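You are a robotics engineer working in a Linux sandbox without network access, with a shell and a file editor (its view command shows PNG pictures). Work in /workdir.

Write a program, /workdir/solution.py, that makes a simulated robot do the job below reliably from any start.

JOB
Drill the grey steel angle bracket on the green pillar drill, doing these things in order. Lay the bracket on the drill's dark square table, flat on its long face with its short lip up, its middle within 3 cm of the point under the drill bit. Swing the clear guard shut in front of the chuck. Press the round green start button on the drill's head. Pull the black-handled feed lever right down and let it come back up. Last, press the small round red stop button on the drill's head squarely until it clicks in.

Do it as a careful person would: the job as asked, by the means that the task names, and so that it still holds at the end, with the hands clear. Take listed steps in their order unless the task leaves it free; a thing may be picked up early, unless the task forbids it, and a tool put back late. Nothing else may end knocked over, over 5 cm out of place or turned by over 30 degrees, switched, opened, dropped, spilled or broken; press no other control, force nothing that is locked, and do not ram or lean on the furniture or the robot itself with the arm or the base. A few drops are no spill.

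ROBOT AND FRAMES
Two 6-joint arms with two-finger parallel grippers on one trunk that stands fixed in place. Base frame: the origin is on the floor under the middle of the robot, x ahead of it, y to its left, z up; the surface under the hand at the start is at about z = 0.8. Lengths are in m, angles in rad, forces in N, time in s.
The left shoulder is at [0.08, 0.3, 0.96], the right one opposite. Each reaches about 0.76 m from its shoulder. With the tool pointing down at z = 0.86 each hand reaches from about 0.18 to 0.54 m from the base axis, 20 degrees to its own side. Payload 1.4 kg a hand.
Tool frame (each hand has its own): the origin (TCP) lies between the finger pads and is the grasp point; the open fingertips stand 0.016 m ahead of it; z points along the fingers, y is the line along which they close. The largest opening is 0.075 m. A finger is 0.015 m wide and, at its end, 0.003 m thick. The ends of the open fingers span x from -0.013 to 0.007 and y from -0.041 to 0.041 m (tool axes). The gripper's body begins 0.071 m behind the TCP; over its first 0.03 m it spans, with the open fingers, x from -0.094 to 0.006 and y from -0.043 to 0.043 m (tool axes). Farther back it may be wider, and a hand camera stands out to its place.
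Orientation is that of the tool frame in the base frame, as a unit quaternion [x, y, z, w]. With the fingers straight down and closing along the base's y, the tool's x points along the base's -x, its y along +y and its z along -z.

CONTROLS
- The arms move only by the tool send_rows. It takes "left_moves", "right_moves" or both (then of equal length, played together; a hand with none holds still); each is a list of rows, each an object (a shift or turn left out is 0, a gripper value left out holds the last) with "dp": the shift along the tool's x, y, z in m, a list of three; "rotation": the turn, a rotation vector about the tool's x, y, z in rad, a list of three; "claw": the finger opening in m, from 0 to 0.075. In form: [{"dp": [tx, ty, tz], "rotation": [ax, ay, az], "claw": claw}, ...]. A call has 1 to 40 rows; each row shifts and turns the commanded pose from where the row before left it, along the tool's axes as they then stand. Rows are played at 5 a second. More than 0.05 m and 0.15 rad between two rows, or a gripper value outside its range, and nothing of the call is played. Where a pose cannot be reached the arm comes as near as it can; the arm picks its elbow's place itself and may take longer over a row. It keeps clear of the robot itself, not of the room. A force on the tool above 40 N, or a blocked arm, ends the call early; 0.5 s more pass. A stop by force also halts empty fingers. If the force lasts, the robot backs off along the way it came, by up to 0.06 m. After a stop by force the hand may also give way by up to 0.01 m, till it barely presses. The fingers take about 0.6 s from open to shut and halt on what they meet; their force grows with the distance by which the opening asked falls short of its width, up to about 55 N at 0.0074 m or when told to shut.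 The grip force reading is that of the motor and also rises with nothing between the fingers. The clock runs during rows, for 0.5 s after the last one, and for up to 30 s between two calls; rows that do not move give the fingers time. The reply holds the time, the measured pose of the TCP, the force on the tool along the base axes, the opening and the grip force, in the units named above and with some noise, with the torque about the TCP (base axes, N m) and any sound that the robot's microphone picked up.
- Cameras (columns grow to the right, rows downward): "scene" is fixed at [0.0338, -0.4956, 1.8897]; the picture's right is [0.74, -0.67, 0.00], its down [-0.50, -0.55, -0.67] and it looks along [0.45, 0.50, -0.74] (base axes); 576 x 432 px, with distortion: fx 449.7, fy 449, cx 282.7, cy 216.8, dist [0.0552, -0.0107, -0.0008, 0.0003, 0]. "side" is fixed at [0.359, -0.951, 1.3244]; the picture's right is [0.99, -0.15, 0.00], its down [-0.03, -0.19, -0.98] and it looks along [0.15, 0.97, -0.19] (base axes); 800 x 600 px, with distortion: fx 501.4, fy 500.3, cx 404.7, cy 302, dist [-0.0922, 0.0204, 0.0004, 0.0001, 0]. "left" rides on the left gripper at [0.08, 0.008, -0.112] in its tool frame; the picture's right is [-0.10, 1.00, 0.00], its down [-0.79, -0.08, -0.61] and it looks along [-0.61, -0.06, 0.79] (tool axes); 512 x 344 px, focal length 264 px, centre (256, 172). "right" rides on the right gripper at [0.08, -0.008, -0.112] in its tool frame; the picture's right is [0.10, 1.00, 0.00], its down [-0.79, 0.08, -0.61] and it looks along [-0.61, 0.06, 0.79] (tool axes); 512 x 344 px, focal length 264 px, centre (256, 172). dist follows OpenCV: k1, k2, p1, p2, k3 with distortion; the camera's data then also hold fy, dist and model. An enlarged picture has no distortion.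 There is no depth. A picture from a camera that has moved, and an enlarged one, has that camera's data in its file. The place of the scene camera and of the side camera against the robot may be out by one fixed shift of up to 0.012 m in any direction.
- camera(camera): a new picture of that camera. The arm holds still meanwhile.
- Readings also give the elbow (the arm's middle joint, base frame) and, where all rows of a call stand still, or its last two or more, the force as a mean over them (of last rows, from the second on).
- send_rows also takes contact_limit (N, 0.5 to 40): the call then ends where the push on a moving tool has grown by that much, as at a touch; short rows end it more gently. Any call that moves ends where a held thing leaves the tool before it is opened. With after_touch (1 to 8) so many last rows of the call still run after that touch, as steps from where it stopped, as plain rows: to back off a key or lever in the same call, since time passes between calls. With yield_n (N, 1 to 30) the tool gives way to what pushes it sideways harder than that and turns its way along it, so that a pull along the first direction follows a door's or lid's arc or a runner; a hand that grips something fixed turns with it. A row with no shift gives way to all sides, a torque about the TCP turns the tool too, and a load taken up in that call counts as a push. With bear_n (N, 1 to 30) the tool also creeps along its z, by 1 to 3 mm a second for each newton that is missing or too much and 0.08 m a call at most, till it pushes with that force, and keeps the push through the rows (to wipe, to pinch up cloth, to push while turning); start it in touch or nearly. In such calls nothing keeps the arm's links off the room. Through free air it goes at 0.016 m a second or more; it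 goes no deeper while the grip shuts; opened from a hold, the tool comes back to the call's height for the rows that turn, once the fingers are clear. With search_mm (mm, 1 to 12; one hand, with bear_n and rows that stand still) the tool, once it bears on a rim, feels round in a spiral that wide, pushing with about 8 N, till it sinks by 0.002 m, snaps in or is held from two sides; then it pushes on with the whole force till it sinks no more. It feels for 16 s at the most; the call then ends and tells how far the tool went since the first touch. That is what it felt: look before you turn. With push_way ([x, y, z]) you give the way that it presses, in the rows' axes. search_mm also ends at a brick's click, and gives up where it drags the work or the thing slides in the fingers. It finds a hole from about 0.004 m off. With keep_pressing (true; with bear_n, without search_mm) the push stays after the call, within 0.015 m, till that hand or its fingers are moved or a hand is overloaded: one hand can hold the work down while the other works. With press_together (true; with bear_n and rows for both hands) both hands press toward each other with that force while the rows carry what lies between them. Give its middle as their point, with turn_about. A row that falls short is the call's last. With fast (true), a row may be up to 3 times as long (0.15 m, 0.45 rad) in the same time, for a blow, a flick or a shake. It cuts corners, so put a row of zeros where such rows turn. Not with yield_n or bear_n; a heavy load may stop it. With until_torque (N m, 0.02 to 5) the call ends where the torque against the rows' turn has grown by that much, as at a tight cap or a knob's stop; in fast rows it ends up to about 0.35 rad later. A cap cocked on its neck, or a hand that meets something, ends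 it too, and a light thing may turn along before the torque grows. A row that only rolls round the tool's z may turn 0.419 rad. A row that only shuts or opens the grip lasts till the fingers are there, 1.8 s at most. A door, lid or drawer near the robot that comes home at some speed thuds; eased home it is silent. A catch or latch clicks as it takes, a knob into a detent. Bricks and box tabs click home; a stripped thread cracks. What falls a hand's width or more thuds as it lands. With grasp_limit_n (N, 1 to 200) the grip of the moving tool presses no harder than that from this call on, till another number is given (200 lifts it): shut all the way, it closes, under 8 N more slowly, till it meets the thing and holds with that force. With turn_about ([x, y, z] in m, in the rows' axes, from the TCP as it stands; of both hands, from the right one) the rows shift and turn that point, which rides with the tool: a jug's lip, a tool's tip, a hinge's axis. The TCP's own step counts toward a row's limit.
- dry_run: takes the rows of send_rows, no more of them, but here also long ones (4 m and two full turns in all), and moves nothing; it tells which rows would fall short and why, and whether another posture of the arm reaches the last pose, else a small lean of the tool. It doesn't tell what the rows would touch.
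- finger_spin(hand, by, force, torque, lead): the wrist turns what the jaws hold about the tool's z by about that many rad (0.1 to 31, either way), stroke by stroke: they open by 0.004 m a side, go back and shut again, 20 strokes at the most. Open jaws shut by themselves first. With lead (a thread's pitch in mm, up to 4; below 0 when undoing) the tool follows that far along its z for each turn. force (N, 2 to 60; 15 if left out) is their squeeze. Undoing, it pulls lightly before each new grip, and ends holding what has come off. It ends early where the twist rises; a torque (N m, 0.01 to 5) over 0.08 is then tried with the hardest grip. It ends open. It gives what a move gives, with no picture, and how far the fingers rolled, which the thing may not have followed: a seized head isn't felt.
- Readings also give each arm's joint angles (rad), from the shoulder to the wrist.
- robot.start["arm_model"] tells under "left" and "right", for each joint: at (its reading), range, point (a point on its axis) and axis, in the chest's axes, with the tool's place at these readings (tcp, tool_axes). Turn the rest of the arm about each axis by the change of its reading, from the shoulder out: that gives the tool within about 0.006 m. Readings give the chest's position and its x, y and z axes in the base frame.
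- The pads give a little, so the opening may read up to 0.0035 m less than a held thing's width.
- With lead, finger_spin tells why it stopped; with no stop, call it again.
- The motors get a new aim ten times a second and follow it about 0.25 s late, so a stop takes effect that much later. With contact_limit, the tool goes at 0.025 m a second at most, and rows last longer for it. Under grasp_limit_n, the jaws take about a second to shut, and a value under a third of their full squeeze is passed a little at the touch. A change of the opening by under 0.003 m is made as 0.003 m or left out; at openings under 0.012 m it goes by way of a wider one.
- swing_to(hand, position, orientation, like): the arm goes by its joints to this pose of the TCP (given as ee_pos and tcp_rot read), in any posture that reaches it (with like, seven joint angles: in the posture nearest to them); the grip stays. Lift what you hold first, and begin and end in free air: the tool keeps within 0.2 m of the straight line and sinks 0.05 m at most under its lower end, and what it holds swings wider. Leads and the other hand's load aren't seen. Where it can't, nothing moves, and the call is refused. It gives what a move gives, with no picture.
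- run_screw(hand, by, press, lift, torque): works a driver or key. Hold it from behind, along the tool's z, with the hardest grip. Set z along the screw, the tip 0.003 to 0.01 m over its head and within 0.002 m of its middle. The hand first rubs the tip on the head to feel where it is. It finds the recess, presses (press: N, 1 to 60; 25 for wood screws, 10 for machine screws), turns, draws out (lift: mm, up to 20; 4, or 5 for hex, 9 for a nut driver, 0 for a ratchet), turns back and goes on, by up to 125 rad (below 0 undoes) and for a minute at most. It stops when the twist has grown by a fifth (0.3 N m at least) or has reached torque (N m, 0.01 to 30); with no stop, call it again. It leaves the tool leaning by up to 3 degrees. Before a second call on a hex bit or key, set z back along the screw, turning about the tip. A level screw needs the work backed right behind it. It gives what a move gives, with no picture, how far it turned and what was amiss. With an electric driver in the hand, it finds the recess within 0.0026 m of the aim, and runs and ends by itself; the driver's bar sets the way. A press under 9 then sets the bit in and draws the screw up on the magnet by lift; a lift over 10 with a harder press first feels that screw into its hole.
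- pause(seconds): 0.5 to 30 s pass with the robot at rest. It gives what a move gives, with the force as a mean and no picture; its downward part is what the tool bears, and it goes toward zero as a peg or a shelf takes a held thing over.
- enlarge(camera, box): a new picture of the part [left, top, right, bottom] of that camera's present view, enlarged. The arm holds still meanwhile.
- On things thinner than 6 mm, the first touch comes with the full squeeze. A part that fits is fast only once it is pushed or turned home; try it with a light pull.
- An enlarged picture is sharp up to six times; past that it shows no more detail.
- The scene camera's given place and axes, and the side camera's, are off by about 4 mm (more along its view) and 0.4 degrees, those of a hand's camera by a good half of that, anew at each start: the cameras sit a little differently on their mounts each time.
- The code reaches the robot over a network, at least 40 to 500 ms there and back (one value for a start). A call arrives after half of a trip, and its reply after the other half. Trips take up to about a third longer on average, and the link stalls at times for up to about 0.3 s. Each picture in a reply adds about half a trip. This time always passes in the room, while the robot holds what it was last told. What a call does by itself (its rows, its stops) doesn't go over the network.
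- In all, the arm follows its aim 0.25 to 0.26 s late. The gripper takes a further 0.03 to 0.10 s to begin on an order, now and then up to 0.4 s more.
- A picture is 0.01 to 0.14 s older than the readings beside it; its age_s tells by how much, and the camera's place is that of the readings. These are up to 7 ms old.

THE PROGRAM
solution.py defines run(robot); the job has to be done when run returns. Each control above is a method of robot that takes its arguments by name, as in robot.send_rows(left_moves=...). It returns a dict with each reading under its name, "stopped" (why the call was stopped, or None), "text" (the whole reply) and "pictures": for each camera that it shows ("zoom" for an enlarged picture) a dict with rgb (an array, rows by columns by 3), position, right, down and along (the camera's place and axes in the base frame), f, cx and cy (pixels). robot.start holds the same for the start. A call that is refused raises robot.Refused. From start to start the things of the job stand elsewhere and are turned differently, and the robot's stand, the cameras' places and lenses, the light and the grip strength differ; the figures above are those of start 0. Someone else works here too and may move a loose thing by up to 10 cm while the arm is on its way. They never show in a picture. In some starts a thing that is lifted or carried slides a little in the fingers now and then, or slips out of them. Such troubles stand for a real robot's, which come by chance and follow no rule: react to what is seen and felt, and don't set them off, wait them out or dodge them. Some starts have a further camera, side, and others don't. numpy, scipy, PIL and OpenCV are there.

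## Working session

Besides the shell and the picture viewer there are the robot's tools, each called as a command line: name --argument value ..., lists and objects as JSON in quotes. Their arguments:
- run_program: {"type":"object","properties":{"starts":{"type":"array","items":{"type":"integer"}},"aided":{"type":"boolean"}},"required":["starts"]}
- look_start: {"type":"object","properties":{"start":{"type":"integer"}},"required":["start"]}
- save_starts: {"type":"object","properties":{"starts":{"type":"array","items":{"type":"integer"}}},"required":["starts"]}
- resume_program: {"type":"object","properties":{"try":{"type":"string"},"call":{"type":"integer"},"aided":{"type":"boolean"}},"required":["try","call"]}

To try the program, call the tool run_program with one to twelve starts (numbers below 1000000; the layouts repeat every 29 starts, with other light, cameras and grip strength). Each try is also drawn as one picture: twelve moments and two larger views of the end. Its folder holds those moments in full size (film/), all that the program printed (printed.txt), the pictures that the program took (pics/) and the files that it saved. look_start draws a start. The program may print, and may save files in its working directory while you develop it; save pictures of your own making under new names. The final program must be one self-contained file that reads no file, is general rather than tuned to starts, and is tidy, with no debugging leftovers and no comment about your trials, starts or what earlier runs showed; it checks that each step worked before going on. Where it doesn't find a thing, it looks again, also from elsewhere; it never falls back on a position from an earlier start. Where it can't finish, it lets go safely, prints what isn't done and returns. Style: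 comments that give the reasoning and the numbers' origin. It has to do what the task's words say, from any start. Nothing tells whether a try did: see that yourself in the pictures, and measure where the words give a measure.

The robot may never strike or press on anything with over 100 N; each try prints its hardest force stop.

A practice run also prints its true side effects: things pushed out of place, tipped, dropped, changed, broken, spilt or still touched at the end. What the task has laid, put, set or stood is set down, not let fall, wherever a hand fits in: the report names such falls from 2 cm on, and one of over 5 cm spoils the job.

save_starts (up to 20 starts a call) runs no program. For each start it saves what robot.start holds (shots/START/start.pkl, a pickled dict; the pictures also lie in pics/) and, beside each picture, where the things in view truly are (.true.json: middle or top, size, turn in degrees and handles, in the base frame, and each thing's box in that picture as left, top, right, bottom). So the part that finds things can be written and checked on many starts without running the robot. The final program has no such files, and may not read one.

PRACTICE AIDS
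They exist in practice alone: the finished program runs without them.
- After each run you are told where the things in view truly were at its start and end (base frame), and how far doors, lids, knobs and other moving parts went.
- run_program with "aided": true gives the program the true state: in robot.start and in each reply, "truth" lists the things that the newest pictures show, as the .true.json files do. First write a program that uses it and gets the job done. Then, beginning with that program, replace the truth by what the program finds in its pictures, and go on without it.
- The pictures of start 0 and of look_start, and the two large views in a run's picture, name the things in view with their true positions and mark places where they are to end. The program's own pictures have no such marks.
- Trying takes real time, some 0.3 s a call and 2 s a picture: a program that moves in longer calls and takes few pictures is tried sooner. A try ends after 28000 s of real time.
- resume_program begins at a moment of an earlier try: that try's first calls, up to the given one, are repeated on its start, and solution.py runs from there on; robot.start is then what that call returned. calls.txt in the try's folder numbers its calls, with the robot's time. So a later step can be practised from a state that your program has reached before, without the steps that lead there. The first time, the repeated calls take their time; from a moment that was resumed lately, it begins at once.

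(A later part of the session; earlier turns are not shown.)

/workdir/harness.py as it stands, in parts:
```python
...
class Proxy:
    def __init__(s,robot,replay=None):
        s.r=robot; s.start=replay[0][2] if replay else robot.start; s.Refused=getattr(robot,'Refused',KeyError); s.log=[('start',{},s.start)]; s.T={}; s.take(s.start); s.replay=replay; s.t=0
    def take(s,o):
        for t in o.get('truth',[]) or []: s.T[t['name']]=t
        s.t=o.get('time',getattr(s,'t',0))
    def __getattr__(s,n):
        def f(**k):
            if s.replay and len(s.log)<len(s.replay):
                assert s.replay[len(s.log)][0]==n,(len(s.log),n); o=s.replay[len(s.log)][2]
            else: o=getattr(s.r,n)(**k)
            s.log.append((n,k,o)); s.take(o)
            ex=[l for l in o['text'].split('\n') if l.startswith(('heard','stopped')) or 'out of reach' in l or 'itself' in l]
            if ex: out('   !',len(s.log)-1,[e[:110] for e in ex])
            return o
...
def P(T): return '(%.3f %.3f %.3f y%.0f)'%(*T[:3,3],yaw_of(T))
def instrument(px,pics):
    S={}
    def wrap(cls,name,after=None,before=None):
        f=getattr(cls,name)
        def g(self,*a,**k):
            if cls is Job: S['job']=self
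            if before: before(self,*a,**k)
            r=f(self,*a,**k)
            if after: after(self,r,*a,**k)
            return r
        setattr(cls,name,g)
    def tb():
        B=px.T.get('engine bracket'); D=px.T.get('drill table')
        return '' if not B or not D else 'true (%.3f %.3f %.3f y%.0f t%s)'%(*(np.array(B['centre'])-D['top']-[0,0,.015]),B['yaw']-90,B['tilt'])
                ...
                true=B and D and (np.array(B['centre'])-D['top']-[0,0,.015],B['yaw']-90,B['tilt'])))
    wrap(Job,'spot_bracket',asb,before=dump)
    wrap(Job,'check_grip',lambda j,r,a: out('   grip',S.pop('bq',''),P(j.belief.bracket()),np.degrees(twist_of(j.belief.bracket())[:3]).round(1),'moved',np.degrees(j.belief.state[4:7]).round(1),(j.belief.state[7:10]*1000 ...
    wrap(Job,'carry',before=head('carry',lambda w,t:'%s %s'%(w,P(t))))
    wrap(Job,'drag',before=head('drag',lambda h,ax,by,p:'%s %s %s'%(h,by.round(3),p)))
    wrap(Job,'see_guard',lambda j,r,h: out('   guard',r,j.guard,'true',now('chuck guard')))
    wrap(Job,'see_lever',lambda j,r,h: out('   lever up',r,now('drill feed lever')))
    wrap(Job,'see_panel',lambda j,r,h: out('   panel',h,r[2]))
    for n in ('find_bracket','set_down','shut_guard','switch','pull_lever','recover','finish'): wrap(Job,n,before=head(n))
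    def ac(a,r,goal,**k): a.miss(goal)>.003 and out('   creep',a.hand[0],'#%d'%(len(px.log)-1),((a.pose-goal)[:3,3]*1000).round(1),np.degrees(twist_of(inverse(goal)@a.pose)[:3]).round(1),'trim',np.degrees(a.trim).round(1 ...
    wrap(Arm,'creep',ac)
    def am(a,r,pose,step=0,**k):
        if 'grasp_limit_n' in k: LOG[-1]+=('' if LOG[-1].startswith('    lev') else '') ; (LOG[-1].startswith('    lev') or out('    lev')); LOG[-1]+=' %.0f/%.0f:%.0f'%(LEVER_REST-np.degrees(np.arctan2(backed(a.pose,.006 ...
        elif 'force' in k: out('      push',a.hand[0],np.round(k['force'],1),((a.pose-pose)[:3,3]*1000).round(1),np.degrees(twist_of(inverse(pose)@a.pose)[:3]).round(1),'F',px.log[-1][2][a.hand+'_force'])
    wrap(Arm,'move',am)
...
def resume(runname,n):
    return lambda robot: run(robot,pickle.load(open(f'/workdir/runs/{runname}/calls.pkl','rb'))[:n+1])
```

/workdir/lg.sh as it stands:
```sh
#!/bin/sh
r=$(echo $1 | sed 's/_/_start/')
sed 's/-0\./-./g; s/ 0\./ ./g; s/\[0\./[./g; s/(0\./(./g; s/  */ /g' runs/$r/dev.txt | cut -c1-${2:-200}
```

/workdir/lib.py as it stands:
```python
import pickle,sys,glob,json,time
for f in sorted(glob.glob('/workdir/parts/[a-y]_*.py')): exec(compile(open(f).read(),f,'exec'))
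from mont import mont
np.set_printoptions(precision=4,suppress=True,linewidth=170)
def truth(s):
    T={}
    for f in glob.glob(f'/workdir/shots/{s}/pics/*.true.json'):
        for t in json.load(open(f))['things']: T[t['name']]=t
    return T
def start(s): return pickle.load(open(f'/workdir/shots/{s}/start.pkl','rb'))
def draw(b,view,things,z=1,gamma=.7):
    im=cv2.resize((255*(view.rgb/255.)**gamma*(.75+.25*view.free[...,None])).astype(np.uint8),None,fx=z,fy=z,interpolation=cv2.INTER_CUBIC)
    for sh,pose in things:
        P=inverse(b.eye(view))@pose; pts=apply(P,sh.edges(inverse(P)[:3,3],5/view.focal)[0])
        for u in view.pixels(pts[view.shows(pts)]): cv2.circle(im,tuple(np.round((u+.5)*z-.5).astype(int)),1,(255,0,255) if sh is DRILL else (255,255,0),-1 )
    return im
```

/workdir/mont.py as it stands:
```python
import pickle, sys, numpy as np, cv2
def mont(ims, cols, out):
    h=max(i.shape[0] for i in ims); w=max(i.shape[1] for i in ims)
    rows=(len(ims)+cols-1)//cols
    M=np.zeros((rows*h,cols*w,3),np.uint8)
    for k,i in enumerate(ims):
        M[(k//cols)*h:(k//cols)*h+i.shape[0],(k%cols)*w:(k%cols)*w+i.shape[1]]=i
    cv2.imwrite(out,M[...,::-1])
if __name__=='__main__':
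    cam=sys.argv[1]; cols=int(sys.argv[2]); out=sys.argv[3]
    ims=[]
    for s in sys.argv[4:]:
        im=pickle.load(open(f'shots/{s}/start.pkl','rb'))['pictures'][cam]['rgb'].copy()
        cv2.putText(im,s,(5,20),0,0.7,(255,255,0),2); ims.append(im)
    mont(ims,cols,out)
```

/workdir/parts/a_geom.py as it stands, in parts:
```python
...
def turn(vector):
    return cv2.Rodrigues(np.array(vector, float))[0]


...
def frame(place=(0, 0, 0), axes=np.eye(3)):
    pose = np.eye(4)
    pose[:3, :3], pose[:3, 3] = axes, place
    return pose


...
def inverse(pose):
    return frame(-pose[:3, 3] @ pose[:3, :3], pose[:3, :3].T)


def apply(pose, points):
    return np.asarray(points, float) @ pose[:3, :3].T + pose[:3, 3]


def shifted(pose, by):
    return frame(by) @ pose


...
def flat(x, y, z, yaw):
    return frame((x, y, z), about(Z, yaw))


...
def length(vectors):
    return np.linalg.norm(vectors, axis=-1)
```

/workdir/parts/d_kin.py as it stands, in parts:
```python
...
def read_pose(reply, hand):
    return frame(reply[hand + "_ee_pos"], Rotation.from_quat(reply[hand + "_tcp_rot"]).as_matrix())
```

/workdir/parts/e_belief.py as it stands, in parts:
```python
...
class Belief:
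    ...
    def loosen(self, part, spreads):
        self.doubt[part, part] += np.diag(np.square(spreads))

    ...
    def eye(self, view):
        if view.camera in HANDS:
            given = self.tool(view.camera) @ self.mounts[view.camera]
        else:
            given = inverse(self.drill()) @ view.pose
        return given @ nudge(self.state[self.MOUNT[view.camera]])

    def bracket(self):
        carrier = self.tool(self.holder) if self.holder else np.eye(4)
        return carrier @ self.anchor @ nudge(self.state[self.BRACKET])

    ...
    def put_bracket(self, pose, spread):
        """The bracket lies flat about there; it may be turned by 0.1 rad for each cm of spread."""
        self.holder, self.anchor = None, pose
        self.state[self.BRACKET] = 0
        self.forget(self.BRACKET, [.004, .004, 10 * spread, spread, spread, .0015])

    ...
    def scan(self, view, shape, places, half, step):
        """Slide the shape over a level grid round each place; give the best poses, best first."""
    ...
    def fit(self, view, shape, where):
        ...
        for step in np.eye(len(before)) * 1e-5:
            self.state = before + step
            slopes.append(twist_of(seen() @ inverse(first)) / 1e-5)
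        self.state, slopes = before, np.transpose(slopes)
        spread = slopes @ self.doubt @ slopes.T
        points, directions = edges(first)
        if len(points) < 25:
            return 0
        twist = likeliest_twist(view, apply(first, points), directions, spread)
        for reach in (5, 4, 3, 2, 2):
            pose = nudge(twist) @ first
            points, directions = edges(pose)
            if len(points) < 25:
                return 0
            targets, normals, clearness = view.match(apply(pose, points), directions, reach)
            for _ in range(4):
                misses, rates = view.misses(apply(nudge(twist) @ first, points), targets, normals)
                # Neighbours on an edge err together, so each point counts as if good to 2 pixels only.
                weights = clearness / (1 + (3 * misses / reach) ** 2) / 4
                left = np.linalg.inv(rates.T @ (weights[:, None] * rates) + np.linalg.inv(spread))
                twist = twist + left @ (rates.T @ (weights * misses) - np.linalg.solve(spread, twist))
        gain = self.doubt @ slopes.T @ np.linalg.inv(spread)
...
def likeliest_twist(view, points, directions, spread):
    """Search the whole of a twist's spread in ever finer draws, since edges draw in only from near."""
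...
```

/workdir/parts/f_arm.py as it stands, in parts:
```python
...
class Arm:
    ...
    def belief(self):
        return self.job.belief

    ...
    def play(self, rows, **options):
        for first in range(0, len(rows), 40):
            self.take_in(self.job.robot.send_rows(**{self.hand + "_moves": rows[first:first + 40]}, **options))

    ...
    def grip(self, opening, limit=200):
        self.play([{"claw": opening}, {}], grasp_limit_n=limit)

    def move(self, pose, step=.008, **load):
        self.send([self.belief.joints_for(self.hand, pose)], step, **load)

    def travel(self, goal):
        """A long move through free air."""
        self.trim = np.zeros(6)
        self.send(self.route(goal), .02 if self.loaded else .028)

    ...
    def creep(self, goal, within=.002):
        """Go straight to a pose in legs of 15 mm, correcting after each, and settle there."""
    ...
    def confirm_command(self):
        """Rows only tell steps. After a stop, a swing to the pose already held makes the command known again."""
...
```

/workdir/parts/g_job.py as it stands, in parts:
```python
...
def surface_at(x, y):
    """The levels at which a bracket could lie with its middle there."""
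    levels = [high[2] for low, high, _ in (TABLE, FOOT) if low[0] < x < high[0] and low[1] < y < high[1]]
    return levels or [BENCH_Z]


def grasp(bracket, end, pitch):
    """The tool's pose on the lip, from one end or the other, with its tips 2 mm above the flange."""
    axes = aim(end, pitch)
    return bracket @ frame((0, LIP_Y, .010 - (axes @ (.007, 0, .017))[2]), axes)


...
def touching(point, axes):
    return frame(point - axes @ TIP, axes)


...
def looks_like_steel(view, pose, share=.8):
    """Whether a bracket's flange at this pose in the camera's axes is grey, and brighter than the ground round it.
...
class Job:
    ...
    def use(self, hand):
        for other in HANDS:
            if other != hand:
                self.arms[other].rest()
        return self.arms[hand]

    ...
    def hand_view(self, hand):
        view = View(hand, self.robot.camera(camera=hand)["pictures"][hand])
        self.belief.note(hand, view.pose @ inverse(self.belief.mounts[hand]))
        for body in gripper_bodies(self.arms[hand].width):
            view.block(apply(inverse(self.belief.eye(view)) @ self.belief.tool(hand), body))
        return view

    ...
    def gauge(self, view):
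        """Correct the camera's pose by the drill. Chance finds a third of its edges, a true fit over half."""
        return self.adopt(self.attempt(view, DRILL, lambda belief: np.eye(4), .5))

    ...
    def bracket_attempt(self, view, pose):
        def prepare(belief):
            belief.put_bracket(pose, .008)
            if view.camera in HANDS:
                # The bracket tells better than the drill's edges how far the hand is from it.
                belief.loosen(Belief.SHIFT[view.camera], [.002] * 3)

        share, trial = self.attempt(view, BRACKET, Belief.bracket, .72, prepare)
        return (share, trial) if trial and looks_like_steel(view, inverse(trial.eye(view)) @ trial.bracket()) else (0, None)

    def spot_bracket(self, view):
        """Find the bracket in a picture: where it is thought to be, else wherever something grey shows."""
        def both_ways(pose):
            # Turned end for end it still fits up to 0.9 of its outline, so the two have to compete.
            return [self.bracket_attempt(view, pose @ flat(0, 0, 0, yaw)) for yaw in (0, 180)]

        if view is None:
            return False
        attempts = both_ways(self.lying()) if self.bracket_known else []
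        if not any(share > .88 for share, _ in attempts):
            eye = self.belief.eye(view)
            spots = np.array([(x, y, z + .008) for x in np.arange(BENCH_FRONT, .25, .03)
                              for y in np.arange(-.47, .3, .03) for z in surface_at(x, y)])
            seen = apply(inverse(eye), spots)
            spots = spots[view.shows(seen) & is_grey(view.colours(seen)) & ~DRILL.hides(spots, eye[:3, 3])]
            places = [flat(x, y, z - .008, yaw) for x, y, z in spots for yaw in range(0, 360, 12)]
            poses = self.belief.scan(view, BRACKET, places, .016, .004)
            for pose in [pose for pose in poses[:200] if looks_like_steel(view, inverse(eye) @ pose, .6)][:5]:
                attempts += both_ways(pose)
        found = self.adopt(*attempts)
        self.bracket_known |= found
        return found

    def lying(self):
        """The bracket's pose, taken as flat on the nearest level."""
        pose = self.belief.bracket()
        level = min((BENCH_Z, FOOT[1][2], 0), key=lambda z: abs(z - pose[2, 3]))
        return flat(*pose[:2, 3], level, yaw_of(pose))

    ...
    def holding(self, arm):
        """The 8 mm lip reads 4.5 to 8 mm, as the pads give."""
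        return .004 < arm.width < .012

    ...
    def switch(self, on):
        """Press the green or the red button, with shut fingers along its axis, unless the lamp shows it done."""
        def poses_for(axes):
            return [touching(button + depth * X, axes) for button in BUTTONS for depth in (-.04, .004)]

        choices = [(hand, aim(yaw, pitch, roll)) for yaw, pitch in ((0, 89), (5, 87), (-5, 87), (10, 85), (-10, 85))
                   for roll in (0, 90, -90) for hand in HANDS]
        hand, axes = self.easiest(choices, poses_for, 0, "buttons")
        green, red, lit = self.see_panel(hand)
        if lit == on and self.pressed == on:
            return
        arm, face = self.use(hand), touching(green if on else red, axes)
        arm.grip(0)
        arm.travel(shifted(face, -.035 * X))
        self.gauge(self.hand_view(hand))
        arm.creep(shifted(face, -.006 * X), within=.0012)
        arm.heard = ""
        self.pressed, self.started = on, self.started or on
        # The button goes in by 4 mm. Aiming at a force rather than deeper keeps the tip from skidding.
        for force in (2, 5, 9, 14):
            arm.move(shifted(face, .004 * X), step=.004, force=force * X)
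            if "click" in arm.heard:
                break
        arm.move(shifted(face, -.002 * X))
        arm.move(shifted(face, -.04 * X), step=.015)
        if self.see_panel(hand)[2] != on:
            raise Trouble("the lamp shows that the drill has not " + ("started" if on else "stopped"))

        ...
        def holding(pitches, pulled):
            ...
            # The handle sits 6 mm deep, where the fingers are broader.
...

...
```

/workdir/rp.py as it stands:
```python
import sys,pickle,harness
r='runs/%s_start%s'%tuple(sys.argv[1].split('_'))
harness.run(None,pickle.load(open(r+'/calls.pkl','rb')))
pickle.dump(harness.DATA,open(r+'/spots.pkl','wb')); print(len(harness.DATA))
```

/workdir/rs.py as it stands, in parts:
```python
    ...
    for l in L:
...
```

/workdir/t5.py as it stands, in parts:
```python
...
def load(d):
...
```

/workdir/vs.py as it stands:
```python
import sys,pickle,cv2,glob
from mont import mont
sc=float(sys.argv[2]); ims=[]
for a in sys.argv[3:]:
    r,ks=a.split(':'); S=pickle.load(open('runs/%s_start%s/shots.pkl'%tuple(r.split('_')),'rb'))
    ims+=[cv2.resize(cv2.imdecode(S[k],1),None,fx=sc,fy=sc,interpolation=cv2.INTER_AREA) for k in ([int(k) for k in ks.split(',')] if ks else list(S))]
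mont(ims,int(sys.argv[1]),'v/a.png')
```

```bash
cd /workdir && python3 rs.py 015
```

```text
== 015_start1
 spot True [.86, .78, .65] (-.028 -.177 -.120 y-0) true (-.029 -.176 -.120 y0 t0)
 spot True [1.0, .8] (-.030 -.177 -.119 y-0) true (-.029 -.176 -.120 y0 t0)
#11 t30 drag right [-.03 -.03 . ] 5
 spot True [.97, .74] (-.030 -.177 -.120 y0) true (-.029 -.176 -.120 y0 t0)
 push r [-. -. -5.] [-2.7 -.2 -1.4] [-.1 .9 -.1] F [3.7, 1.4, 6.2]
 push r [ . . -5.] [ 6.1 7.4 -1.3] [-.5 -1.2 -. ] F [7.0, 2.1, 2.9]
 push r [-.7 -.9 -5. ] [ 3.7 6. -1.4] [-.5 -.7 .1] F [7.0, 1.9, 4.0]
 push r [-1.2 -1.6 -5. ] [ 1.2 2.2 -1.5] [ .1 -. .4] F [4.9, 2.8, 3.7]
 spot True [.96, .86] (-.054 -.200 -.119 y-1) true (-.052 -.199 -.120 y-1 t0)
 spot True [.99, .81] (-.054 -.200 -.119 y-1) true (-.052 -.199 -.120 y-1 t0)
#33 t62 carry ('right', 0, 38) (-.100 -.270 -.120 y0)
 spot True [.97, .77] (-.055 -.200 -.120 y-1) true (-.052 -.199 -.120 y-1 t0)
 creep r #44 [ 3.7 -.1 -1.8] [-. -.8 -.1] trim [-.2 . .3 .2 .2 -.2]
 ! 45 ['stopped in row 5 (right hand): the held thing left the tool; the commanded pose is now the measured one']
PRINT Trying again: the right hand was stopped: stopped in row 5 (right hand): the held thing left the tool; the commanded pose is now the measured one
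#45 t80 recover 
 spot True [.99, .99, .99] (-.086 -.180 -.120 y21) true (-.085 -.180 -.120 y21 t0)
 spot True [1.0, .85] (-.088 -.181 -.119 y21) true (-.085 -.180 -.120 y21 t0)
#52 t90 drag right [ . -.06 . ] 6
 spot True [.97, .65] (-.087 -.184 -.120 y20) true (-.085 -.180 -.120 y21 t0)
 push r [-. -. -6.] [-2.9 .8 -1.9] [. .7 . ] F [.3, .0, 7.1]
 push r [ . . -6.] [-2.4 10.2 -1.8] [-1.3 .2 .1] F [2.9, 3.2, 6.4]
 push r [ .3 -1.2 -6. ] [-.3 10.1 -1.8] [-1.9 -.2 .3] F [3.1, 3.0, 5.6]
 push r [ .3 -2.4 -6. ] [ 1.8 2.4 -1.8] [-.5 -.2 .3] F [3.3, 2.4, 4.6]
 push r [ .1 -2.7 -6. ] [ 2. -2.3 -1.6] [ .3 -.1 .1] F [3.7, 2.2, 5.0]
 push r [-.1 -2.4 -6. ] [ 1.7 2.6 -2. ] [-.1 -.3 .3] F [2.5, 3.5, 4.4]
 spot True [.98, .82] (-.082 -.233 -.119 y19) true (-.080 -.233 -.120 y19 t0)
 spot True [1.0, .84] (-.083 -.234 -.119 y19) true (-.080 -.233 -.120 y19 t0)
#72 t120 carry ('right', 0, 50) (-.068 -.035 .000 y20)
 spot True [.95, .94, .93] (.202 -.046 -.078 y118) true (-.080 -.233 -.120 y19 t0)
PRINT Trying again: the bracket has been moved
#74 t122 recover 
 spot True [.93, .89, .89] (-.080 -.232 -.120 y20) true (-.080 -.233 -.120 y19 t0)
 spot True [.98, .83] (-.084 -.235 -.119 y19) true (-.080 -.233 -.120 y19 t0)
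#83 t151 carry ('right', 0, 50) (-.068 -.035 .000 y20)
 spot True [.96, .82] (-.084 -.237 -.120 y19) true (-.080 -.233 -.120 y19 t0)
 creep r #95 [2.1 .4 2.1] [ .2 -.7 -.2] trim [ .2 -.5 .6 1.6 -.1 .3]
 grip [.96] (-.105 -.046 .072 y21) [ 1.6 -4.5 21.4] moved [ .4 -2.9 .5] [ 2. 1. -4.] true (-.103 -.045 .071 y21 t5)
 spot True [.88, .88, .86] (-.067 -.031 .001 y20) true (-.066 -.031 .000 y19 t0)
#111 t203 carry ('left', 0, 74) (-.008 .000 .000 y0)
 spot True [.9, .77] (-.068 -.033 -.000 y19) true (-.066 -.031 .000 y19 t0)
 creep l #121 [ 4.3 -1.5 1.6] [ .2 -.9 -.8] trim [-. .3 .9 -2.3 -.2 1.7]
 spot True [1.0, .89] (-.009 -.000 .000 y2) true (-.008 .000 .000 y2 t0)
PRINT Trying again: the lever did not come right down
#189 t356 recover 
 lev 43/36:0
 ! 212 ['stopped in row 1 (right hand): the held thing left the tool; the commanded pose is now the measured one']
PRINT Trying again: the lever did not come right down
#215 t395 recover 
PRINT Giving up: the lever did not come right down
PRINT Not done: pull the feed lever; stop the drill; take the hands away
#232 t423 recover 
calls 254 t 460.5 cpu 32
== 015_start24
 spot True [.82, .82, .8] (-.141 -.160 -.120 y-0) true (-.141 -.165 -.120 y0 t0)
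 spot True [1.0, .84] (-.146 -.166 -.119 y0) true (-.141 -.165 -.120 y0 t0)
#11 t31 drag right [-.03 -.06 . ] 5
 spot True [.97, .75] (-.145 -.167 -.120 y0) true (-.141 -.165 -.120 y0 t0)
 push r [-. -. -5.] [-2.6 .2 .4] [. .6 .1] F [-.7, -.2, 7.1]
 push r [ . . -5.] [3.2 9.9 .7] [-1.2 -.6 . ] F [3.8, 4.1, 3.7]
 push r [-.4 -1.2 -5. ] [2.2 6.1 .5] [-.9 -.8 .1] F [4.1, 3.3, 3.8]
 push r [-.6 -1.9 -5. ] [2.7 2.3 .3] [-.3 -.3 .2] F [3.2, 3.1, 3.9]
 push r [-1. -2.2 -5. ] [2.9 1. .1] [ .4 -.5 .2] F [3.6, 2.6, 5.0]
 push r [-1.3 -2.3 -5. ] [ 3.1 1.1 -.1] [ .2 -.2 .1] F [3.4, 2.9, 4.2]
 spot True [.98, .88] (-.163 -.216 -.119 y-1) true (-.160 -.214 -.120 y-1 t0)
 spot True [.91, .8] (-.164 -.215 -.119 y-1) true (-.160 -.214 -.120 y-1 t0)
#34 t74 carry ('left', 0, 74) (-.008 .000 .000 y0)
 spot True [.98, .81] (-.165 -.214 -.120 y-1) true (-.160 -.214 -.120 y-1 t0)
 creep l #45 [ 2.4 -2. 1.8] [ .3 -.8 -.8] trim [ .2 -.2 -.1 .7 -.6 .6]
 grip [1.0] (-.058 -.007 .067 y0) [-2.5 -2.1 .3] moved [-.1 .3 .1] [ 1. . -1.] true (-.058 -.006 .067 y0 t3)
 spot True [1.0, .93] (-.007 .002 .000 y0) true (-.007 .002 .000 y0 t0)
 creep r #98 [ 2. 1.6 -5.3] [-.1 .3 -.2] trim [-.2 -.6 .9 -.7 .1 -.3]
 push r [5. . .] [ 1.2 -4.8 5.9] [ .3 -.7 .7] F [-2.9, -.5, 1.8]
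PRINT Trying again: the lever did not come right down
#119 t242 recover 
PRINT Trying again: the lever did not come right down
#135 t272 recover 
PRINT Giving up: the lever did not come right down
PRINT Not done: pull the feed lever; stop the drill; take the hands away
#151 t302 recover 
calls 170 t 333.8 cpu 18
== 015_start28
 spot True [.88, .83, .81] (.208 .069 -.077 y0) true (.112 -.170 -.120 y0 t0)
PRINT Trying again: the bracket lies where no hand can take or drag it
#7 t17 recover 
 spot True [.92, .81] (.208 .069 -.077 y0) true (.112 -.170 -.120 y0 t0)
PRINT Trying again: the bracket lies where no hand can take or drag it
#14 t42 recover 
 spot True [.89, .84] (.208 .069 -.077 y0) true (.112 -.170 -.120 y0 t0)
PRINT Trying again: the bracket lies where no hand can take or drag it
#15 t42 recover 
 spot True [.94, .8] (.208 .069 -.077 y0) true (.112 -.170 -.120 y0 t0)
PRINT Trying again: the bracket lies where no hand can take or drag it
#16 t42 recover 
 spot True [.9, .83] (.208 .069 -.077 y0) true (.112 -.170 -.120 y0 t0)
PRINT Trying again: the bracket lies where no hand can take or drag it
#17 t42 recover 
 spot True [.88, .88, .84] (.208 .069 -.077 y0) true (.112 -.170 -.120 y0 t0)
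PRINT Trying again: the bracket lies where no hand can take or drag it
#18 t42 recover 
 spot True [.92, .83] (.208 .069 -.077 y0) true (.112 -.170 -.120 y0 t0)
PRINT Trying again: the bracket lies where no hand can take or drag it
#19 t42 recover 
 spot True [.92, .81] (.208 .069 -.077 y0) true (.112 -.170 -.120 y0 t0)
PRINT Trying again: the bracket lies where no hand can take or drag it
#20 t42 recover 
 spot True [.9, .78] (.208 .069 -.077 y0) true (.112 -.170 -.120 y0 t0)
PRINT Trying again: the bracket lies where no hand can take or drag it
#21 t42 recover 
 spot True [.91, .9] (.208 .068 -.077 y0) true (.112 -.170 -.120 y0 t0)
PRINT Trying again: the bracket lies where no hand can take or drag it
#22 t42 recover 
 spot True [.96, .86] (.208 .068 -.077 y0) true (.112 -.170 -.120 y0 t0)
PRINT Trying again: the bracket lies where no hand can take or drag it
#23 t42 recover 
 spot True [.88, .85, .81] (.208 .068 -.077 y0) true (.112 -.170 -.120 y0 t0)
PRINT Trying again: the bracket lies where no hand can take or drag it
#24 t42 recover 
PRINT Giving up: the bracket could not be brought under the bit
PRINT Not done: lay the bracket under the bit; shut the guard; start the drill; pull the feed lever; stop the drill; take the hands away
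#24 t42 recover 
calls 25 t 42.3 cpu 20
== 015_start3
 spot True [.91, .9, .89] (.104 -.229 -.120 y2) true (.104 -.230 -.120 y0 t0)
 spot True [.99, .85] (.103 -.233 -.119 y0) true (.104 -.230 -.120 y0 t0)
#11 t30 drag right [-.06 . . ] 5
 spot True [.92, .77] (.103 -.231 -.120 y0) true (.104 -.230 -.120 y0 t0)
 push r [-. -. -5.] [-2.1 .2 -2.4] [ .7 -. . ] F [-4.8, .0, 4.2]
 push r [ . . -5.] [ 2.4 .2 -2.4] [-.2 -. -.1] F [6.6, .8, 3.1]
 push r [-.3 -. -5. ] [ 1.4 . -2.6] [-.3 -. -.2] F [5.4, -.4, 4.6]
 push r [-.5 -. -5. ] [ 1.1 -1.7 -10.3] [ .1 -.3 .1] F [-.1, .1, 1.8]
 push r [-.6 .2 -5. ] [ 1.3 -2.6 -10.2] [ .3 -.7 .3] F [2.5, .1, 2.9]
 push r [-.7 .5 -5. ] [ 2.1 -2.8 -10. ] [ .4 -.4 .4] F [6.7, -.4, 1.1]
 spot True [.96, .85] (.090 -.231 -.118 y-0) true (.104 -.230 -.120 y0 t0)
 spot True [1.0, .81] (.099 -.232 -.120 y-1) true (.104 -.230 -.120 y0 t0)
#31 t62 drag right [-.03 -.03 . ] 6
 spot True [.92, .82] (.100 -.229 -.120 y-0) true (.104 -.230 -.120 y0 t0)
 push r [-. -. -6.] [-2.2 1.1 -2.7] [ .8 -.3 -.2] F [-12.1, .0, 6.7]
 push r [ . . -6.] [ 1.2 4.2 -2.4] [-. -. .1] F [5.7, .4, 4.2]
 push r [-.1 -.5 -6. ] [ 1.8 .7 -2.9] [ .1 -.4 .3] F [2.4, .5, 6.0]
 push r [-.4 -.6 -6. ] [ -.7 .9 -10.2] [ .9 -.4 .1] F [6.9, 1.6, 4.1]
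 spot True [.96, .88] (.090 -.233 -.119 y-1) true (.104 -.230 -.120 y0 t0)
 spot True [1.0, .81] (.094 -.232 -.120 y-1) true (.104 -.230 -.120 y0 t0)
#49 t93 drag right [-.03 -.03 . ] 7
 spot True [.86, .86, .86] (.096 -.233 -.120 y-0) true (.104 -.230 -.120 y0 t0)
 push r [-. -. -7.] [-1.2 .9 -2.7] [.4 . . ] F [1.0, -.5, 6.3]
 push r [ . . -7.] [ .9 3.9 -2.8] [ .2 -.2 .4] F [5.3, .5, 6.0]
 push r [-.1 -.5 -7. ] [ 1.1 .3 -3. ] [ .1 -.2 .3] F [5.6, .9, 4.8]
 push r [-.2 -.5 -7. ] [ -.4 2. -10.2] [ .7 -.1 -.1] F [6.4, 1.4, 2.9]
 spot True [.97, .89] (.087 -.234 -.119 y-0) true (.103 -.230 -.120 y1 t0)
 spot True [1.0, .83] (.090 -.232 -.120 y-0) true (.103 -.230 -.120 y1 t0)
#68 t127 drag right [-.03 -.03 . ] 7
 spot True [.87, .87, .87] (.092 -.233 -.120 y0) true (.103 -.230 -.120 y1 t0)
 push r [-. -. -7.] [-.2 -2. -2.4] [-. -.4 .1] F [4.6, .5, 5.3]
 push r [ . . -7.] [ .9 3.3 -2.5] [-.3 -.4 .3] F [6.9, 1.3, 5.3]
 push r [-.1 -.4 -7. ] [ 1.2 .5 -2.4] [ . -.3 .1] F [6.0, .8, 5.7]
 push r [-.3 -.5 -7. ] [ -1. 1.6 -10. ] [ .4 -.3 .3] F [5.9, 1.9, 4.6]
 spot True [.96, .9] (.082 -.234 -.119 y-0) true (.102 -.230 -.120 y1 t0)
 spot True [.99, .82] (.086 -.232 -.120 y-0) true (.102 -.230 -.120 y1 t0)
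#90 t163 drag right [-.03 -.03 . ] 7
 spot True [.86, .85, .85] (.088 -.231 -.120 y1) true (.102 -.230 -.120 y1 t0)
 push r [-. -. -7.] [-1.2 -.1 -2.3] [ .6 -.2 -.1] F [-3.6, .1, 6.1]
 push r [ . . -7.] [ 3. 1.6 -2.7] [-.5 -.5 .2] F [5.1, .2, 4.6]
 push r [-.4 -.2 -7. ] [ .4 1.8 -2.5] [-. -.2 .4] F [5.4, .3, 6.1]
 push r [-.4 -.4 -7. ] [ -3.4 1.5 -10.3] [ 1.1 -.2 -.2] F [2.5, .9, 5.7]
 spot True [.98, .91] (.076 -.235 -.119 y1) true (.098 -.231 -.120 y2 t0)
 spot True [.97, .81] (.080 -.233 -.120 y1) true (.098 -.231 -.120 y2 t0)
#108 t196 drag right [-.03 -.03 . ] 7
 spot True [.83, .83, .83] (.082 -.234 -.120 y2) true (.098 -.231 -.120 y2 t0)
 push r [-. -. -7.] [-.8 -.1 -2.4] [ .6 -.1 -.1] F [.1, .0, 7.6]
 push r [ . . -7.] [ 1.8 1.8 -2.4] [-.2 -.2 .2] F [5.6, .1, 5.3]
 push r [-.2 -.2 -7. ] [ .9 1.3 -2.6] [-.1 -.2 .3] F [4.5, 1.3, 6.2]
 push r [-.3 -.4 -7. ] [ -.6 3.9 -10.2] [ .1 -.1 -. ] F [6.7, 2.0, 3.6]
 spot True [.98, .86] (.073 -.235 -.119 y1) true (.098 -.231 -.120 y2 t0)
 spot True [.95, .83] (.076 -.233 -.120 y1) true (.098 -.231 -.120 y2 t0)
#128 t231 drag right [-.03 -.03 . ] 7
 spot True [.84, .83, .83] (.081 -.236 -.120 y2) true (.098 -.231 -.120 y2 t0)
 push r [-. -. -7.] [-1. -. -2.5] [ .3 -. . ] F [.5, .5, 5.7]
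 push r [ . . -7.] [ .2 3.1 -2.5] [-.1 -.2 .4] F [7.8, .9, 5.4]
 push r [-. -.4 -7. ] [ .8 1.1 -2.6] [-. -.4 .5] F [3.5, 1.1, 5.7]
 push r [-.1 -.5 -7. ] [-.7 1.9 -9.9] [ .7 -.3 .4] F [5.7, 2.3, 3.2]
 spot True [.96, .87] (.069 -.236 -.119 y1) true (.096 -.231 -.120 y3 t0)
 spot True [.93, .81] (.073 -.233 -.120 y1) true (.096 -.231 -.120 y3 t0)
#149 t266 drag right [-.03 . . ] 7
 spot True [.83, .83, .82] (.076 -.235 -.120 y2) true (.096 -.231 -.120 y3 t0)
 push r [-. -. -7.] [-1.6 .6 -3. ] [.4 . .1] F [-4.8, -.4, 6.6]
 push r [ . . -7.] [ 1.8 -.6 -2.5] [-.2 -.4 .2] F [4.5, 1.1, 5.0]
 push r [-.2 .1 -7. ] [ 1.3 -.8 -2.7] [ . -.2 .1] F [4.6, .3, 5.9]
 push r [-.4 .2 -7. ] [ -2. -2.7 -10.2] [ 1. -.5 .2] F [3.4, .1, 5.0]
 spot True [.98, .81] (.066 -.234 -.119 y2) true (.094 -.231 -.120 y4 t0)
 spot True [.91, .83] (.071 -.233 -.120 y1) true (.094 -.231 -.120 y4 t0)
#167 t299 drag right [-.03 . . ] 7
 spot True [.79, .79, .79] (.075 -.232 -.120 y4) true (.094 -.231 -.120 y4 t0)
 push r [-. -. -7.] [-1.6 -1. -3.1] [ .5 -.2 -. ] F [-1.2, -.1, 5.4]
 push r [ . . -7.] [-. -1.2 -2.9] [-.1 -.3 .1] F [8.4, .3, 4.7]
 push r [ . .1 -7. ] [ .1 -1.1 -3.3] [ .1 -.2 .1] F [4.2, -.1, 5.2]
 push r [-. .3 -7. ] [ -1.9 -2.1 -10.6] [ .9 -.2 .2] F [5.5, .0, 3.2]
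 spot True [.98, .77] (.066 -.233 -.119 y3) true (.093 -.231 -.120 y5 t0)
 spot True [.91, .82] (.070 -.234 -.121 y2) true (.093 -.231 -.120 y5 t0)
#186 t333 drag right [-.03 . . ] 7
 spot True [.83, .82, .82] (.072 -.229 -.120 y4) true (.093 -.231 -.120 y5 t0)
 push r [-. -. -7.] [-.7 -. -3.1] [ .2 -. .1] F [4.0, -.3, 5.9]
 push r [ . . -7.] [ .5 -.7 -2.6] [-.4 -.3 .1] F [8.5, .9, 3.7]
 push r [-.1 .1 -7. ] [ .5 -.8 -3.1] [-.1 -.1 .1] F [5.3, -.3, 6.0]
 push r [-.1 .2 -7. ] [ -1.8 -1.8 -10.1] [ .8 -.4 .3] F [7.6, .5, 3.9]
 spot True [.98, .79] (.064 -.233 -.119 y4) true (.091 -.231 -.120 y6 t0)
 spot True [.9, .86, .86] (.068 -.234 -.120 y3) true (.091 -.231 -.120 y6 t0)
#206 t367 drag right [-.03 . . ] 7
 spot True [.86, .86, .86] (.072 -.234 -.120 y5) true (.091 -.231 -.120 y6 t0)
 push r [-. -. -7.] [-2.3 -1. -2.6] [ .4 -.1 -. ] F [2.5, .0, 6.7]
 push r [ . . -7.] [ 4.1 -1.2 -3.2] [-1.1 -.3 .2] F [2.0, .1, 5.0]
 push r [-.5 .1 -7. ] [ 2.8 -1. -3. ] [-.9 -.3 .5] F [8.3, 1.0, 4.8]
 push r [-.8 .3 -7. ] [ 3.5 -1.3 -3.5] [-.8 -.5 .2] F [7.8, 1.3, 4.7]
 spot True [.96, .76] (.053 -.235 -.119 y5) true (.074 -.233 -.120 y7 t0)
 spot True [.9, .78] (.053 -.235 -.120 y5) true (.074 -.233 -.120 y7 t0)
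#224 t401 carry ('right', 0, 50) (-.068 -.035 .000 y20)
 spot False [.88, .88, .87] (.053 -.235 -.120 y5) true (.074 -.233 -.120 y7 t0)
PRINT Trying again: the bracket has been moved
#226 t403 recover 
PRINT Giving up: the bracket could not be brought under the bit
PRINT Not done: lay the bracket under the bit; shut the guard; start the drill; pull the feed lever; stop the drill; take the hands away
#228 t408 recover 
calls 232 t 416.0 cpu 48/workdir/rs.py:9: SyntaxWarning: invalid escape sequence '\['
  if re.search('heard: click|panel|lever up True|switch|finish|pull_lever|set_down|find_bracket|shut_guard|guard True (90|0) |push . \[2\. \. \.\]|PRINT The br',l): continue
```

```bash
cd /workdir && sed -i "s/if re.search('heard/if re.search(r'heard/" rs.py; ./lg.sh 015_24 | sed -n '/pull_lever/,/recover/p' | head -8; python3 - <<'E'
from lib import *
for r,a,b in (('015_start24',108,119),('015_start1',178,189),('015_start1',200,213)):
    L=pickle.load(open(f'/workdir/runs/{r}/calls.pkl','rb'))
    print(r,' '.join('%d:%.1f/%.0f'%(i,L[i][2]['right_gripper_width']*1000,L[i][2]['right_grip_force']) for i in range(a,b) if 'right_gripper_width' in L[i][2]))
for r,i,h in (('015_start24',19,'right'),('015_start1',19,'right'),('015_start1',60,'right'),('015_start3',19,'right')):
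    L=pickle.load(open(f'/workdir/runs/{r}/calls.pkl','rb')); P=read_pose(L[i][2],h); print(r,P[:3,3],'z',P[:3,2].round(2),'x',P[:3,0].round(2))
E
python3 - <<'E'
import pickle
print([k for k in pickle.load(open('/workdir/runs/015_start24/shots.pkl','rb')) if k>100])
E
```

```text
#105 t216 pull_lever 
 gauge #108 right q0.91 [ . -.1 .2] [-1. -1. .]
 lever up True -.0
 gauge #110 right q0.69 [-.1 -.2 .3] [-2. 1. 1.]
PRINT Trying again: the lever did not come right down
#119 t242 recover 
#121 t246 pull_lever 
 gauge #124 right q0.84 [ .3 .4 -.2] [ 2. -2. -.]
015_start24 109:74.4/0 111:74.4/0 112:74.4/0 113:74.4/0 114:74.4/0 115:74.4/0 116:74.4/0 117:38.9/11 118:74.9/0
015_start1 179:75.1/0 181:75.1/0 182:75.1/0 183:75.1/0 184:75.1/0 185:75.1/0 186:75.1/0 187:38.3/11 188:74.5/0
015_start1 200:75.1/0 201:75.1/0 202:75.1/0 203:36.7/13 204:29.4/17 205:29.4/16 206:29.4/16 207:29.4/16 208:29.4/16 209:29.4/17 210:29.7/18 211:29.7/18 212:0.0/40
015_start24 [ 0.5002 -0.1604  0.828 ] z [ 0.62  0.22 -0.75] x [-0.71 -0.26 -0.66]
015_start1 [ 0.6613 -0.1733  0.8334] z [ 0.66  0.15 -0.74] x [-0.71 -0.2  -0.68]
015_start1 [ 0.602  -0.1757  0.8301] z [ 0.65  0.16 -0.74] x [-0.71 -0.22 -0.67]
015_start3 [ 0.7395 -0.1816  0.8238] z [ 0.73  0.16 -0.66] x [-0.19  0.98  0.03]
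[105, 108, 110, 124, 126, 140, 142, 156, 159, 168]
```

```bash
cd /workdir && ./lg.sh 015_1 | sed -n '/#189/,/#215/p'; python3 - <<'E'
from lib import *
L=pickle.load(open(f'/workdir/runs/015_start1/calls.pkl','rb'))
for i in (202,203,204,208,211): P=read_pose(L[i][2],'right'); print(i,P[:3,3]-(.7,0,.92),P[:3,2].round(2),L[i][2]['right_force'],L[i][2]['right_joint angles'])
E
python3 - <<'E'
import pickle
print([k for k in pickle.load(open('/workdir/runs/015_start1/shots.pkl','rb')) if k>170])
E
python3 vs.py 3 1.0 015_1:194,196 015_3:13
```

```text
#189 t356 recover 
#191 t359 pull_lever 
 gauge #194 right q0.78 [ .3 .2 -.2] [ 1. -2. -.]
 lever up True -.0
 gauge #196 right q0.88 [-.1 -.1 .3] [-1. 2. -.]
 lev 7/0:2 14/7:1 20/14:1 26/20:0 31/25:0 36/29:0 39/33:0 43/36:0
 ! 212 ['stopped in row 1 (right hand): the held thing left the tool; the commanded pose is now the measured one']
PRINT Trying again: the lever did not come right down
#215 t395 recover 
202 [-0.1026 -0.1029  0.4447] [0.86 0.16 0.48] [-4.9, -1.6, -3.9] [0.424, 0.325, 0.0, 1.173, -0.436, 1.78, -0.168]
203 [-0.1035 -0.0987  0.4451] [0.86 0.18 0.47] [-5.6, -2.1, -1.9] [0.426, 0.326, 0.0, 1.162, -0.419, 1.765, -0.159]
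204 [-0.1054 -0.0995  0.4176] [0.88 0.17 0.44] [4.9, 0.9, 2.9] [0.433, 0.286, 0.0, 1.292, -0.469, 1.784, -0.166]
208 [-0.1447 -0.1002  0.3621] [0.87 0.18 0.46] [12.2, 4.6, 5.1] [0.475, 0.129, 0.0, 1.73, -0.78, 1.81, -0.215]
211 [-0.1542 -0.1002  0.3295] [0.87 0.18 0.46] [12.8, 5.2, 5.3] [0.487, 0.112, 0.0, 1.88, -0.913, 1.822, -0.223]
[175, 178, 180, 194, 196, 220, 222, 237, 240, 252]
```

View /workdir/v/a.png

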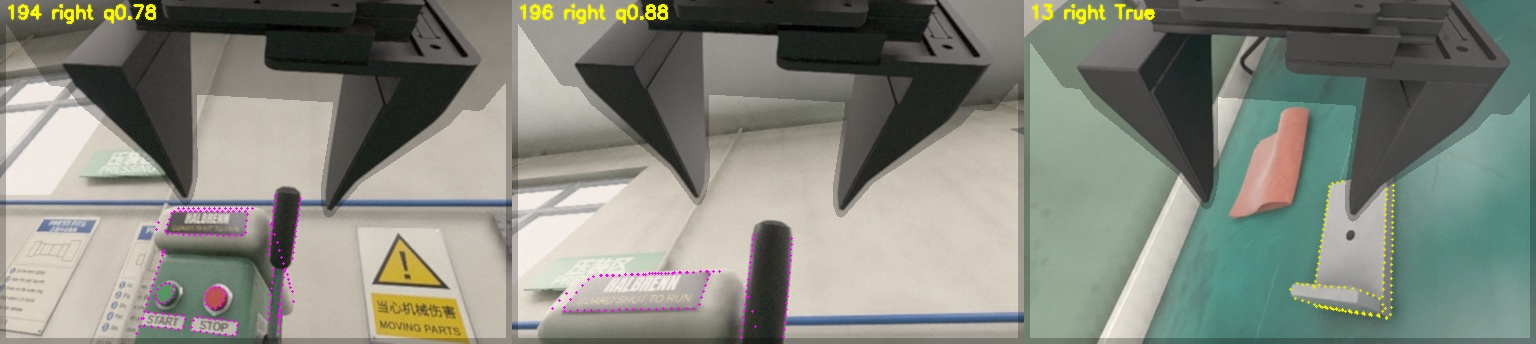

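```bash
cd /workdir && python3 - <<'E'
p='parts/e_belief.py'; s=open(p).read()
s=s.replace('''        twist = likeliest_twist(view, apply(first, points), directions, spread)
''','''        twist = likeliest_twist(view, apply(first, points), directions, spread)
        if shape is BRACKET and not self.holder:
            # Where a loose thing was expected is only a start for the search; it says nothing about the arm.
            self.loosen(self.BRACKET, [0, 0, .3, .05, .05, 0])
            spread = slopes @ self.doubt @ slopes.T
''')
open(p,'w').write(s)
p='parts/f_arm.py'; s=open(p).read()
s=s.replace('''        self.play([{"claw": opening}, {}], grasp_limit_n=limit)
''','''        # Under a limit the fingers shut slowly.
        self.play([{"claw": opening}] + [{}] * (1 if limit == 200 else 8), grasp_limit_n=limit)
''')
open(p,'w').write(s)
p='parts/g_job.py'; s=open(p).read()
s=s.replace('''        self.gauge(self.hand_view(hand))
        arm.creep(holding(pitches, 0))
''','''        self.gauge(self.hand_view(hand))
        arm.grip(.055)
        arm.creep(holding(pitches, 0))
''')
s=s.replace('''    levels = [high[2] for low, high, _ in (TABLE, FOOT) if low[0] < x < high[0] and low[1] < y < high[1]]
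    return levels or [BENCH_Z]
''','''    levels = [high[2] for low, high, _ in (TABLE, FOOT) if low[0] < x < high[0] and low[1] < y < high[1]]
    return levels or [BENCH_Z]


def could_lie(pose):
    """Not behind the fence or far under the table, where only the column's own grey parts are."""
    x, y, z = pose[:3, 3]
    return min(abs(z - level) for level in surface_at(x, y) + [BENCH_Z] * (abs(y) > .11)) < .02 and (x < .03 or abs(y) > .12)
''')
s=s.replace('''        return (share, trial) if trial and looks_like_steel(view, inverse(trial.eye(view)) @ trial.bracket()) else (0, None)
''','''        if trial and could_lie(trial.bracket()) and looks_like_steel(view, inverse(trial.eye(view)) @ trial.bracket()):
            return share, trial
        return 0, None
''')
s=s.replace('''        if not any(share > .88 for share, _ in attempts):
''','''        best = max((share for share, _ in attempts), default=0)
        if best < .88:
''').replace('''            places = [flat(x, y, z - .008, yaw) for x, y, z in spots for yaw in range(0, 360, 12)]
            poses = self.belief.scan(view, BRACKET, places, .016, .004)
''','''            if best:
                # A middling fit may be that of a bracket a little way off.
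                spots = spots[length(spots - self.lying()[:3, 3]) < .07]
            places = [flat(x, y, z - .008, yaw) for x, y, z in spots for yaw in range(0, 360, 12)]
            poses = self.belief.scan(view, BRACKET, list(filter(could_lie, places)), .016, .004)
''')
open(p,'w').write(s)
s=open('harness.py').read()
s=s.replace("            s.log.append((n,k,o)); s.take(o)\n","""            rep=s.replay and len(s.log)<len(s.replay)
            if rep: k=s.replay[len(s.log)][1]
            for h in HANDS:
                for r in k.get(h+'_moves',[]): s.cmd[h]=s.cmd[h]@frame(r.get('dp',(0,0,0)),turn(r.get('rotation',(0,0,0))))
                if o.get('stopped') and (h+'_moves' in k): s.cmd[h]=read_pose(o,h)
                if rep and h+'_moves' in k: S['job'].arms[h].command=s.cmd[h]
            s.log.append((n,k,o)); s.take(o)
""").replace("s.replay=replay; s.t=0","s.replay=replay; s.t=0; s.cmd={h:read_pose(s.start,h) for h in HANDS}").replace("def instrument(px,pics):\n    S={}\n","S={}\ndef instrument(px,pics):\n").replace("    for n in ('find_bracket',","    wrap(Job,'find_drill')\n    for n in ('find_bracket',")
open('harness.py','w').write(s)
E
cat > solution.py <<'E'
import sys; sys.path.insert(0,'/workdir')
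import harness, lib
from lib import *
def drag(self,hand,axes,by,press):
    px=self.robot; arm=self.use(hand)
    def true(): return np.array(px.T['engine bracket']['centre'])
    for press,ff in ((7,.4),(10,0),(10,.4),(13,.4)):
        arm.grip(.075); arm.travel(touching(apply(self.lying(), DRAG_SPOT) + .06 * Z, axes)); self.spot_bracket(self.hand_view(hand)); t0=true()
        by=np.array([-.02,0,0]); start = touching(apply(self.lying(), DRAG_SPOT+(.008,0,0)), axes)
        arm.grip(0); arm.creep(shifted(start, .004 * Z)); arm.trim = np.zeros(6); o=[]
        try:
            arm.move(start, force=-press * Z,step=.02,settle=False)
            for leg in (.5,1):
                pose=shifted(start,by*leg); arm.move(pose,force=-press*Z+ff*(press+3.4)*by/length(by),step=.02,settle=False)
                o.append((((arm.pose-pose)[:3,3]*1000).round(),px.log[-1][2]['right_force']))
        except Trouble as t: o.append(str(t)[:90])
        lifted = frame(arm.pose[:3, 3], axes); arm.move(lifted, step=.015); arm.move(shifted(lifted, .04 * Z), step=.015); arm.confirm_command()
        self.hand_view(hand); print(press,ff,o,true()-t0)
        self.belief.put_bracket(shifted(self.lying(),true()-t0),.008)
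    raise KeyError
lib.Job.drag=drag
run=harness.resume('015_start3',11)
E
```

```text
(no output)
```

resume_program --try "015_start3" --call 11 --aided true

```text
start 3: the program ran to its end; ended at 30 s after 0 calls; force stops 0; side effects: none; picture: runs/016_start3/film.png
truly, at the start (base frame, m): engine bracket middle [0.754, -0.18, 0.815], turned 90.0 degrees; drill table top [0.65, 0.05, 0.92], turned -90.0 degrees; chuck guard middle [0.633, 0.167, 1.076], turned to 90.0 degrees (shut 0.0, open 100.0); pillar drill start button middle [0.576, 0.078, 1.25], slid to -0.0 (shut 0.0, open 0.004); drill feed lever middle [0.591, -0.039, 1.305], turned to -0.0 degrees (shut 0.0, open 100.0); pillar drill stop button middle [0.576, 0.022, 1.25], slid to -0.0 (shut 0.0, open 0.004); wire wheel start button middle [0.581, -0.56, 0.86], slid to -0.0 (shut 0.0, open 0.004); hand tools drawer middle [0.603, -0.15, 0.659], slid to 0.0 (shut 0.0, open 0.359); drill chuck middle [0.65, 0.05, 1.069], turned to 0.0 degrees (shut 0.0, open 360.0); pressed parts bin middle [0.67, 0.62, 0.84], turned -90.0 degrees; drill quill middle [0.65, 0.05, 1.143], slid to -0.0 (shut 0.0, open 0.08)
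truly, at the end (base frame, m): engine bracket middle [0.754, -0.18, 0.815], turned 90.0 degrees; drill table top [0.65, 0.05, 0.92], turned -90.0 degrees; chuck guard middle [0.633, 0.167, 1.076], turned to 90.0 degrees (shut 0.0, open 100.0); pillar drill start button middle [0.576, 0.078, 1.25], slid to -0.0 (shut 0.0, open 0.004); drill feed lever middle [0.591, -0.039, 1.305], turned to -0.0 degrees (shut 0.0, open 100.0); pillar drill stop button middle [0.576, 0.022, 1.25], slid to -0.0 (shut 0.0, open 0.004); shop rag middle [0.893, -0.285, 0.805], its own corners [[0.949, -0.342, 0.801], [0.951, -0.335, 0.802], [0.947, -0.333, 0.804], [0.933, -0.339, 0.806]], 33% lying open; hand tools drawer middle [0.603, -0.15, 0.659], slid to 0.0 (shut 0.0, open 0.359); drill chuck middle [0.65, 0.05, 1.069], turned to 0.0 degrees (shut 0.0, open 360.0); drill quill middle [0.65, 0.05, 1.143], slid to -0.0 (shut 0.0, open 0.08); wire wheel start button middle [0.581, -0.56, 0.86], slid to -0.0 (shut 0.0, open 0.004)
truly, parts that move: chuck guard turns from 0 (shut) to 100 (open) degrees: 90 at the start, 90 to 90 on the way, 90 at the end; pillar drill start button slides from 0 (shut) to 4 (open) mm: -0 at the start, -0 to -0 on the way, -0 at the end; drill feed lever turns from 0 (shut) to 100 (open) degrees: -0 at the start, -0 to -0 on the way, -0 at the end; pillar drill stop button slides from 0 (shut) to 4 (open) mm: -0 at the start, -0 to -0 on the way, -0 at the end; wire wheel start button slides from 0 (shut) to 4 (open) mm: -0 at the start, -0 to -0 on the way, -0 at the end; hand tools drawer slides from 0 (shut) to 359 (open) mm: 0 at the start, 0 to 0 on the way, 0 at the end; drill chuck turns from 0 (shut) to 360 (open) degrees: 0 at the start, 0 to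 0 on the way, 0 at the end; drill quill slides from 0 (shut) to 80 (open) mm: -0 at the start, -0 to -0 on the way, -0 at the end
['g_job.py", line 216, in spot_bracket', 'g_job.py", line 28, in could_lie', "TypeError: can't multiply sequence by non-int of type 'numpy.bool'"]
calls 8 t 15.1 cpu 3
```

```bash
cd /workdir && python3 - <<'E'
p='parts/g_job.py'; s=open(p).read()
a=s.index('def could_lie('); b=s.index('def grasp(')
s=s[:a]+'''def could_lie(pose):
    """On the drill itself the bracket is not sought behind the fence, among the column's grey parts."""
    return pose[2, 3] < BENCH_Z + .02 or pose[0, 3] < .03


'''+s[b:]
open(p,'w').write(s)
E
python3 rp.py 015_3 2>&1 | tail -3 | cut -c1-200
```

```text
['g_job.py", line 265, in check_place', 'g_job.py", line 106, in hand_view', "AssertionError: (15, 'camera')"]
calls 15 t 36.9 cpu 6
3
```

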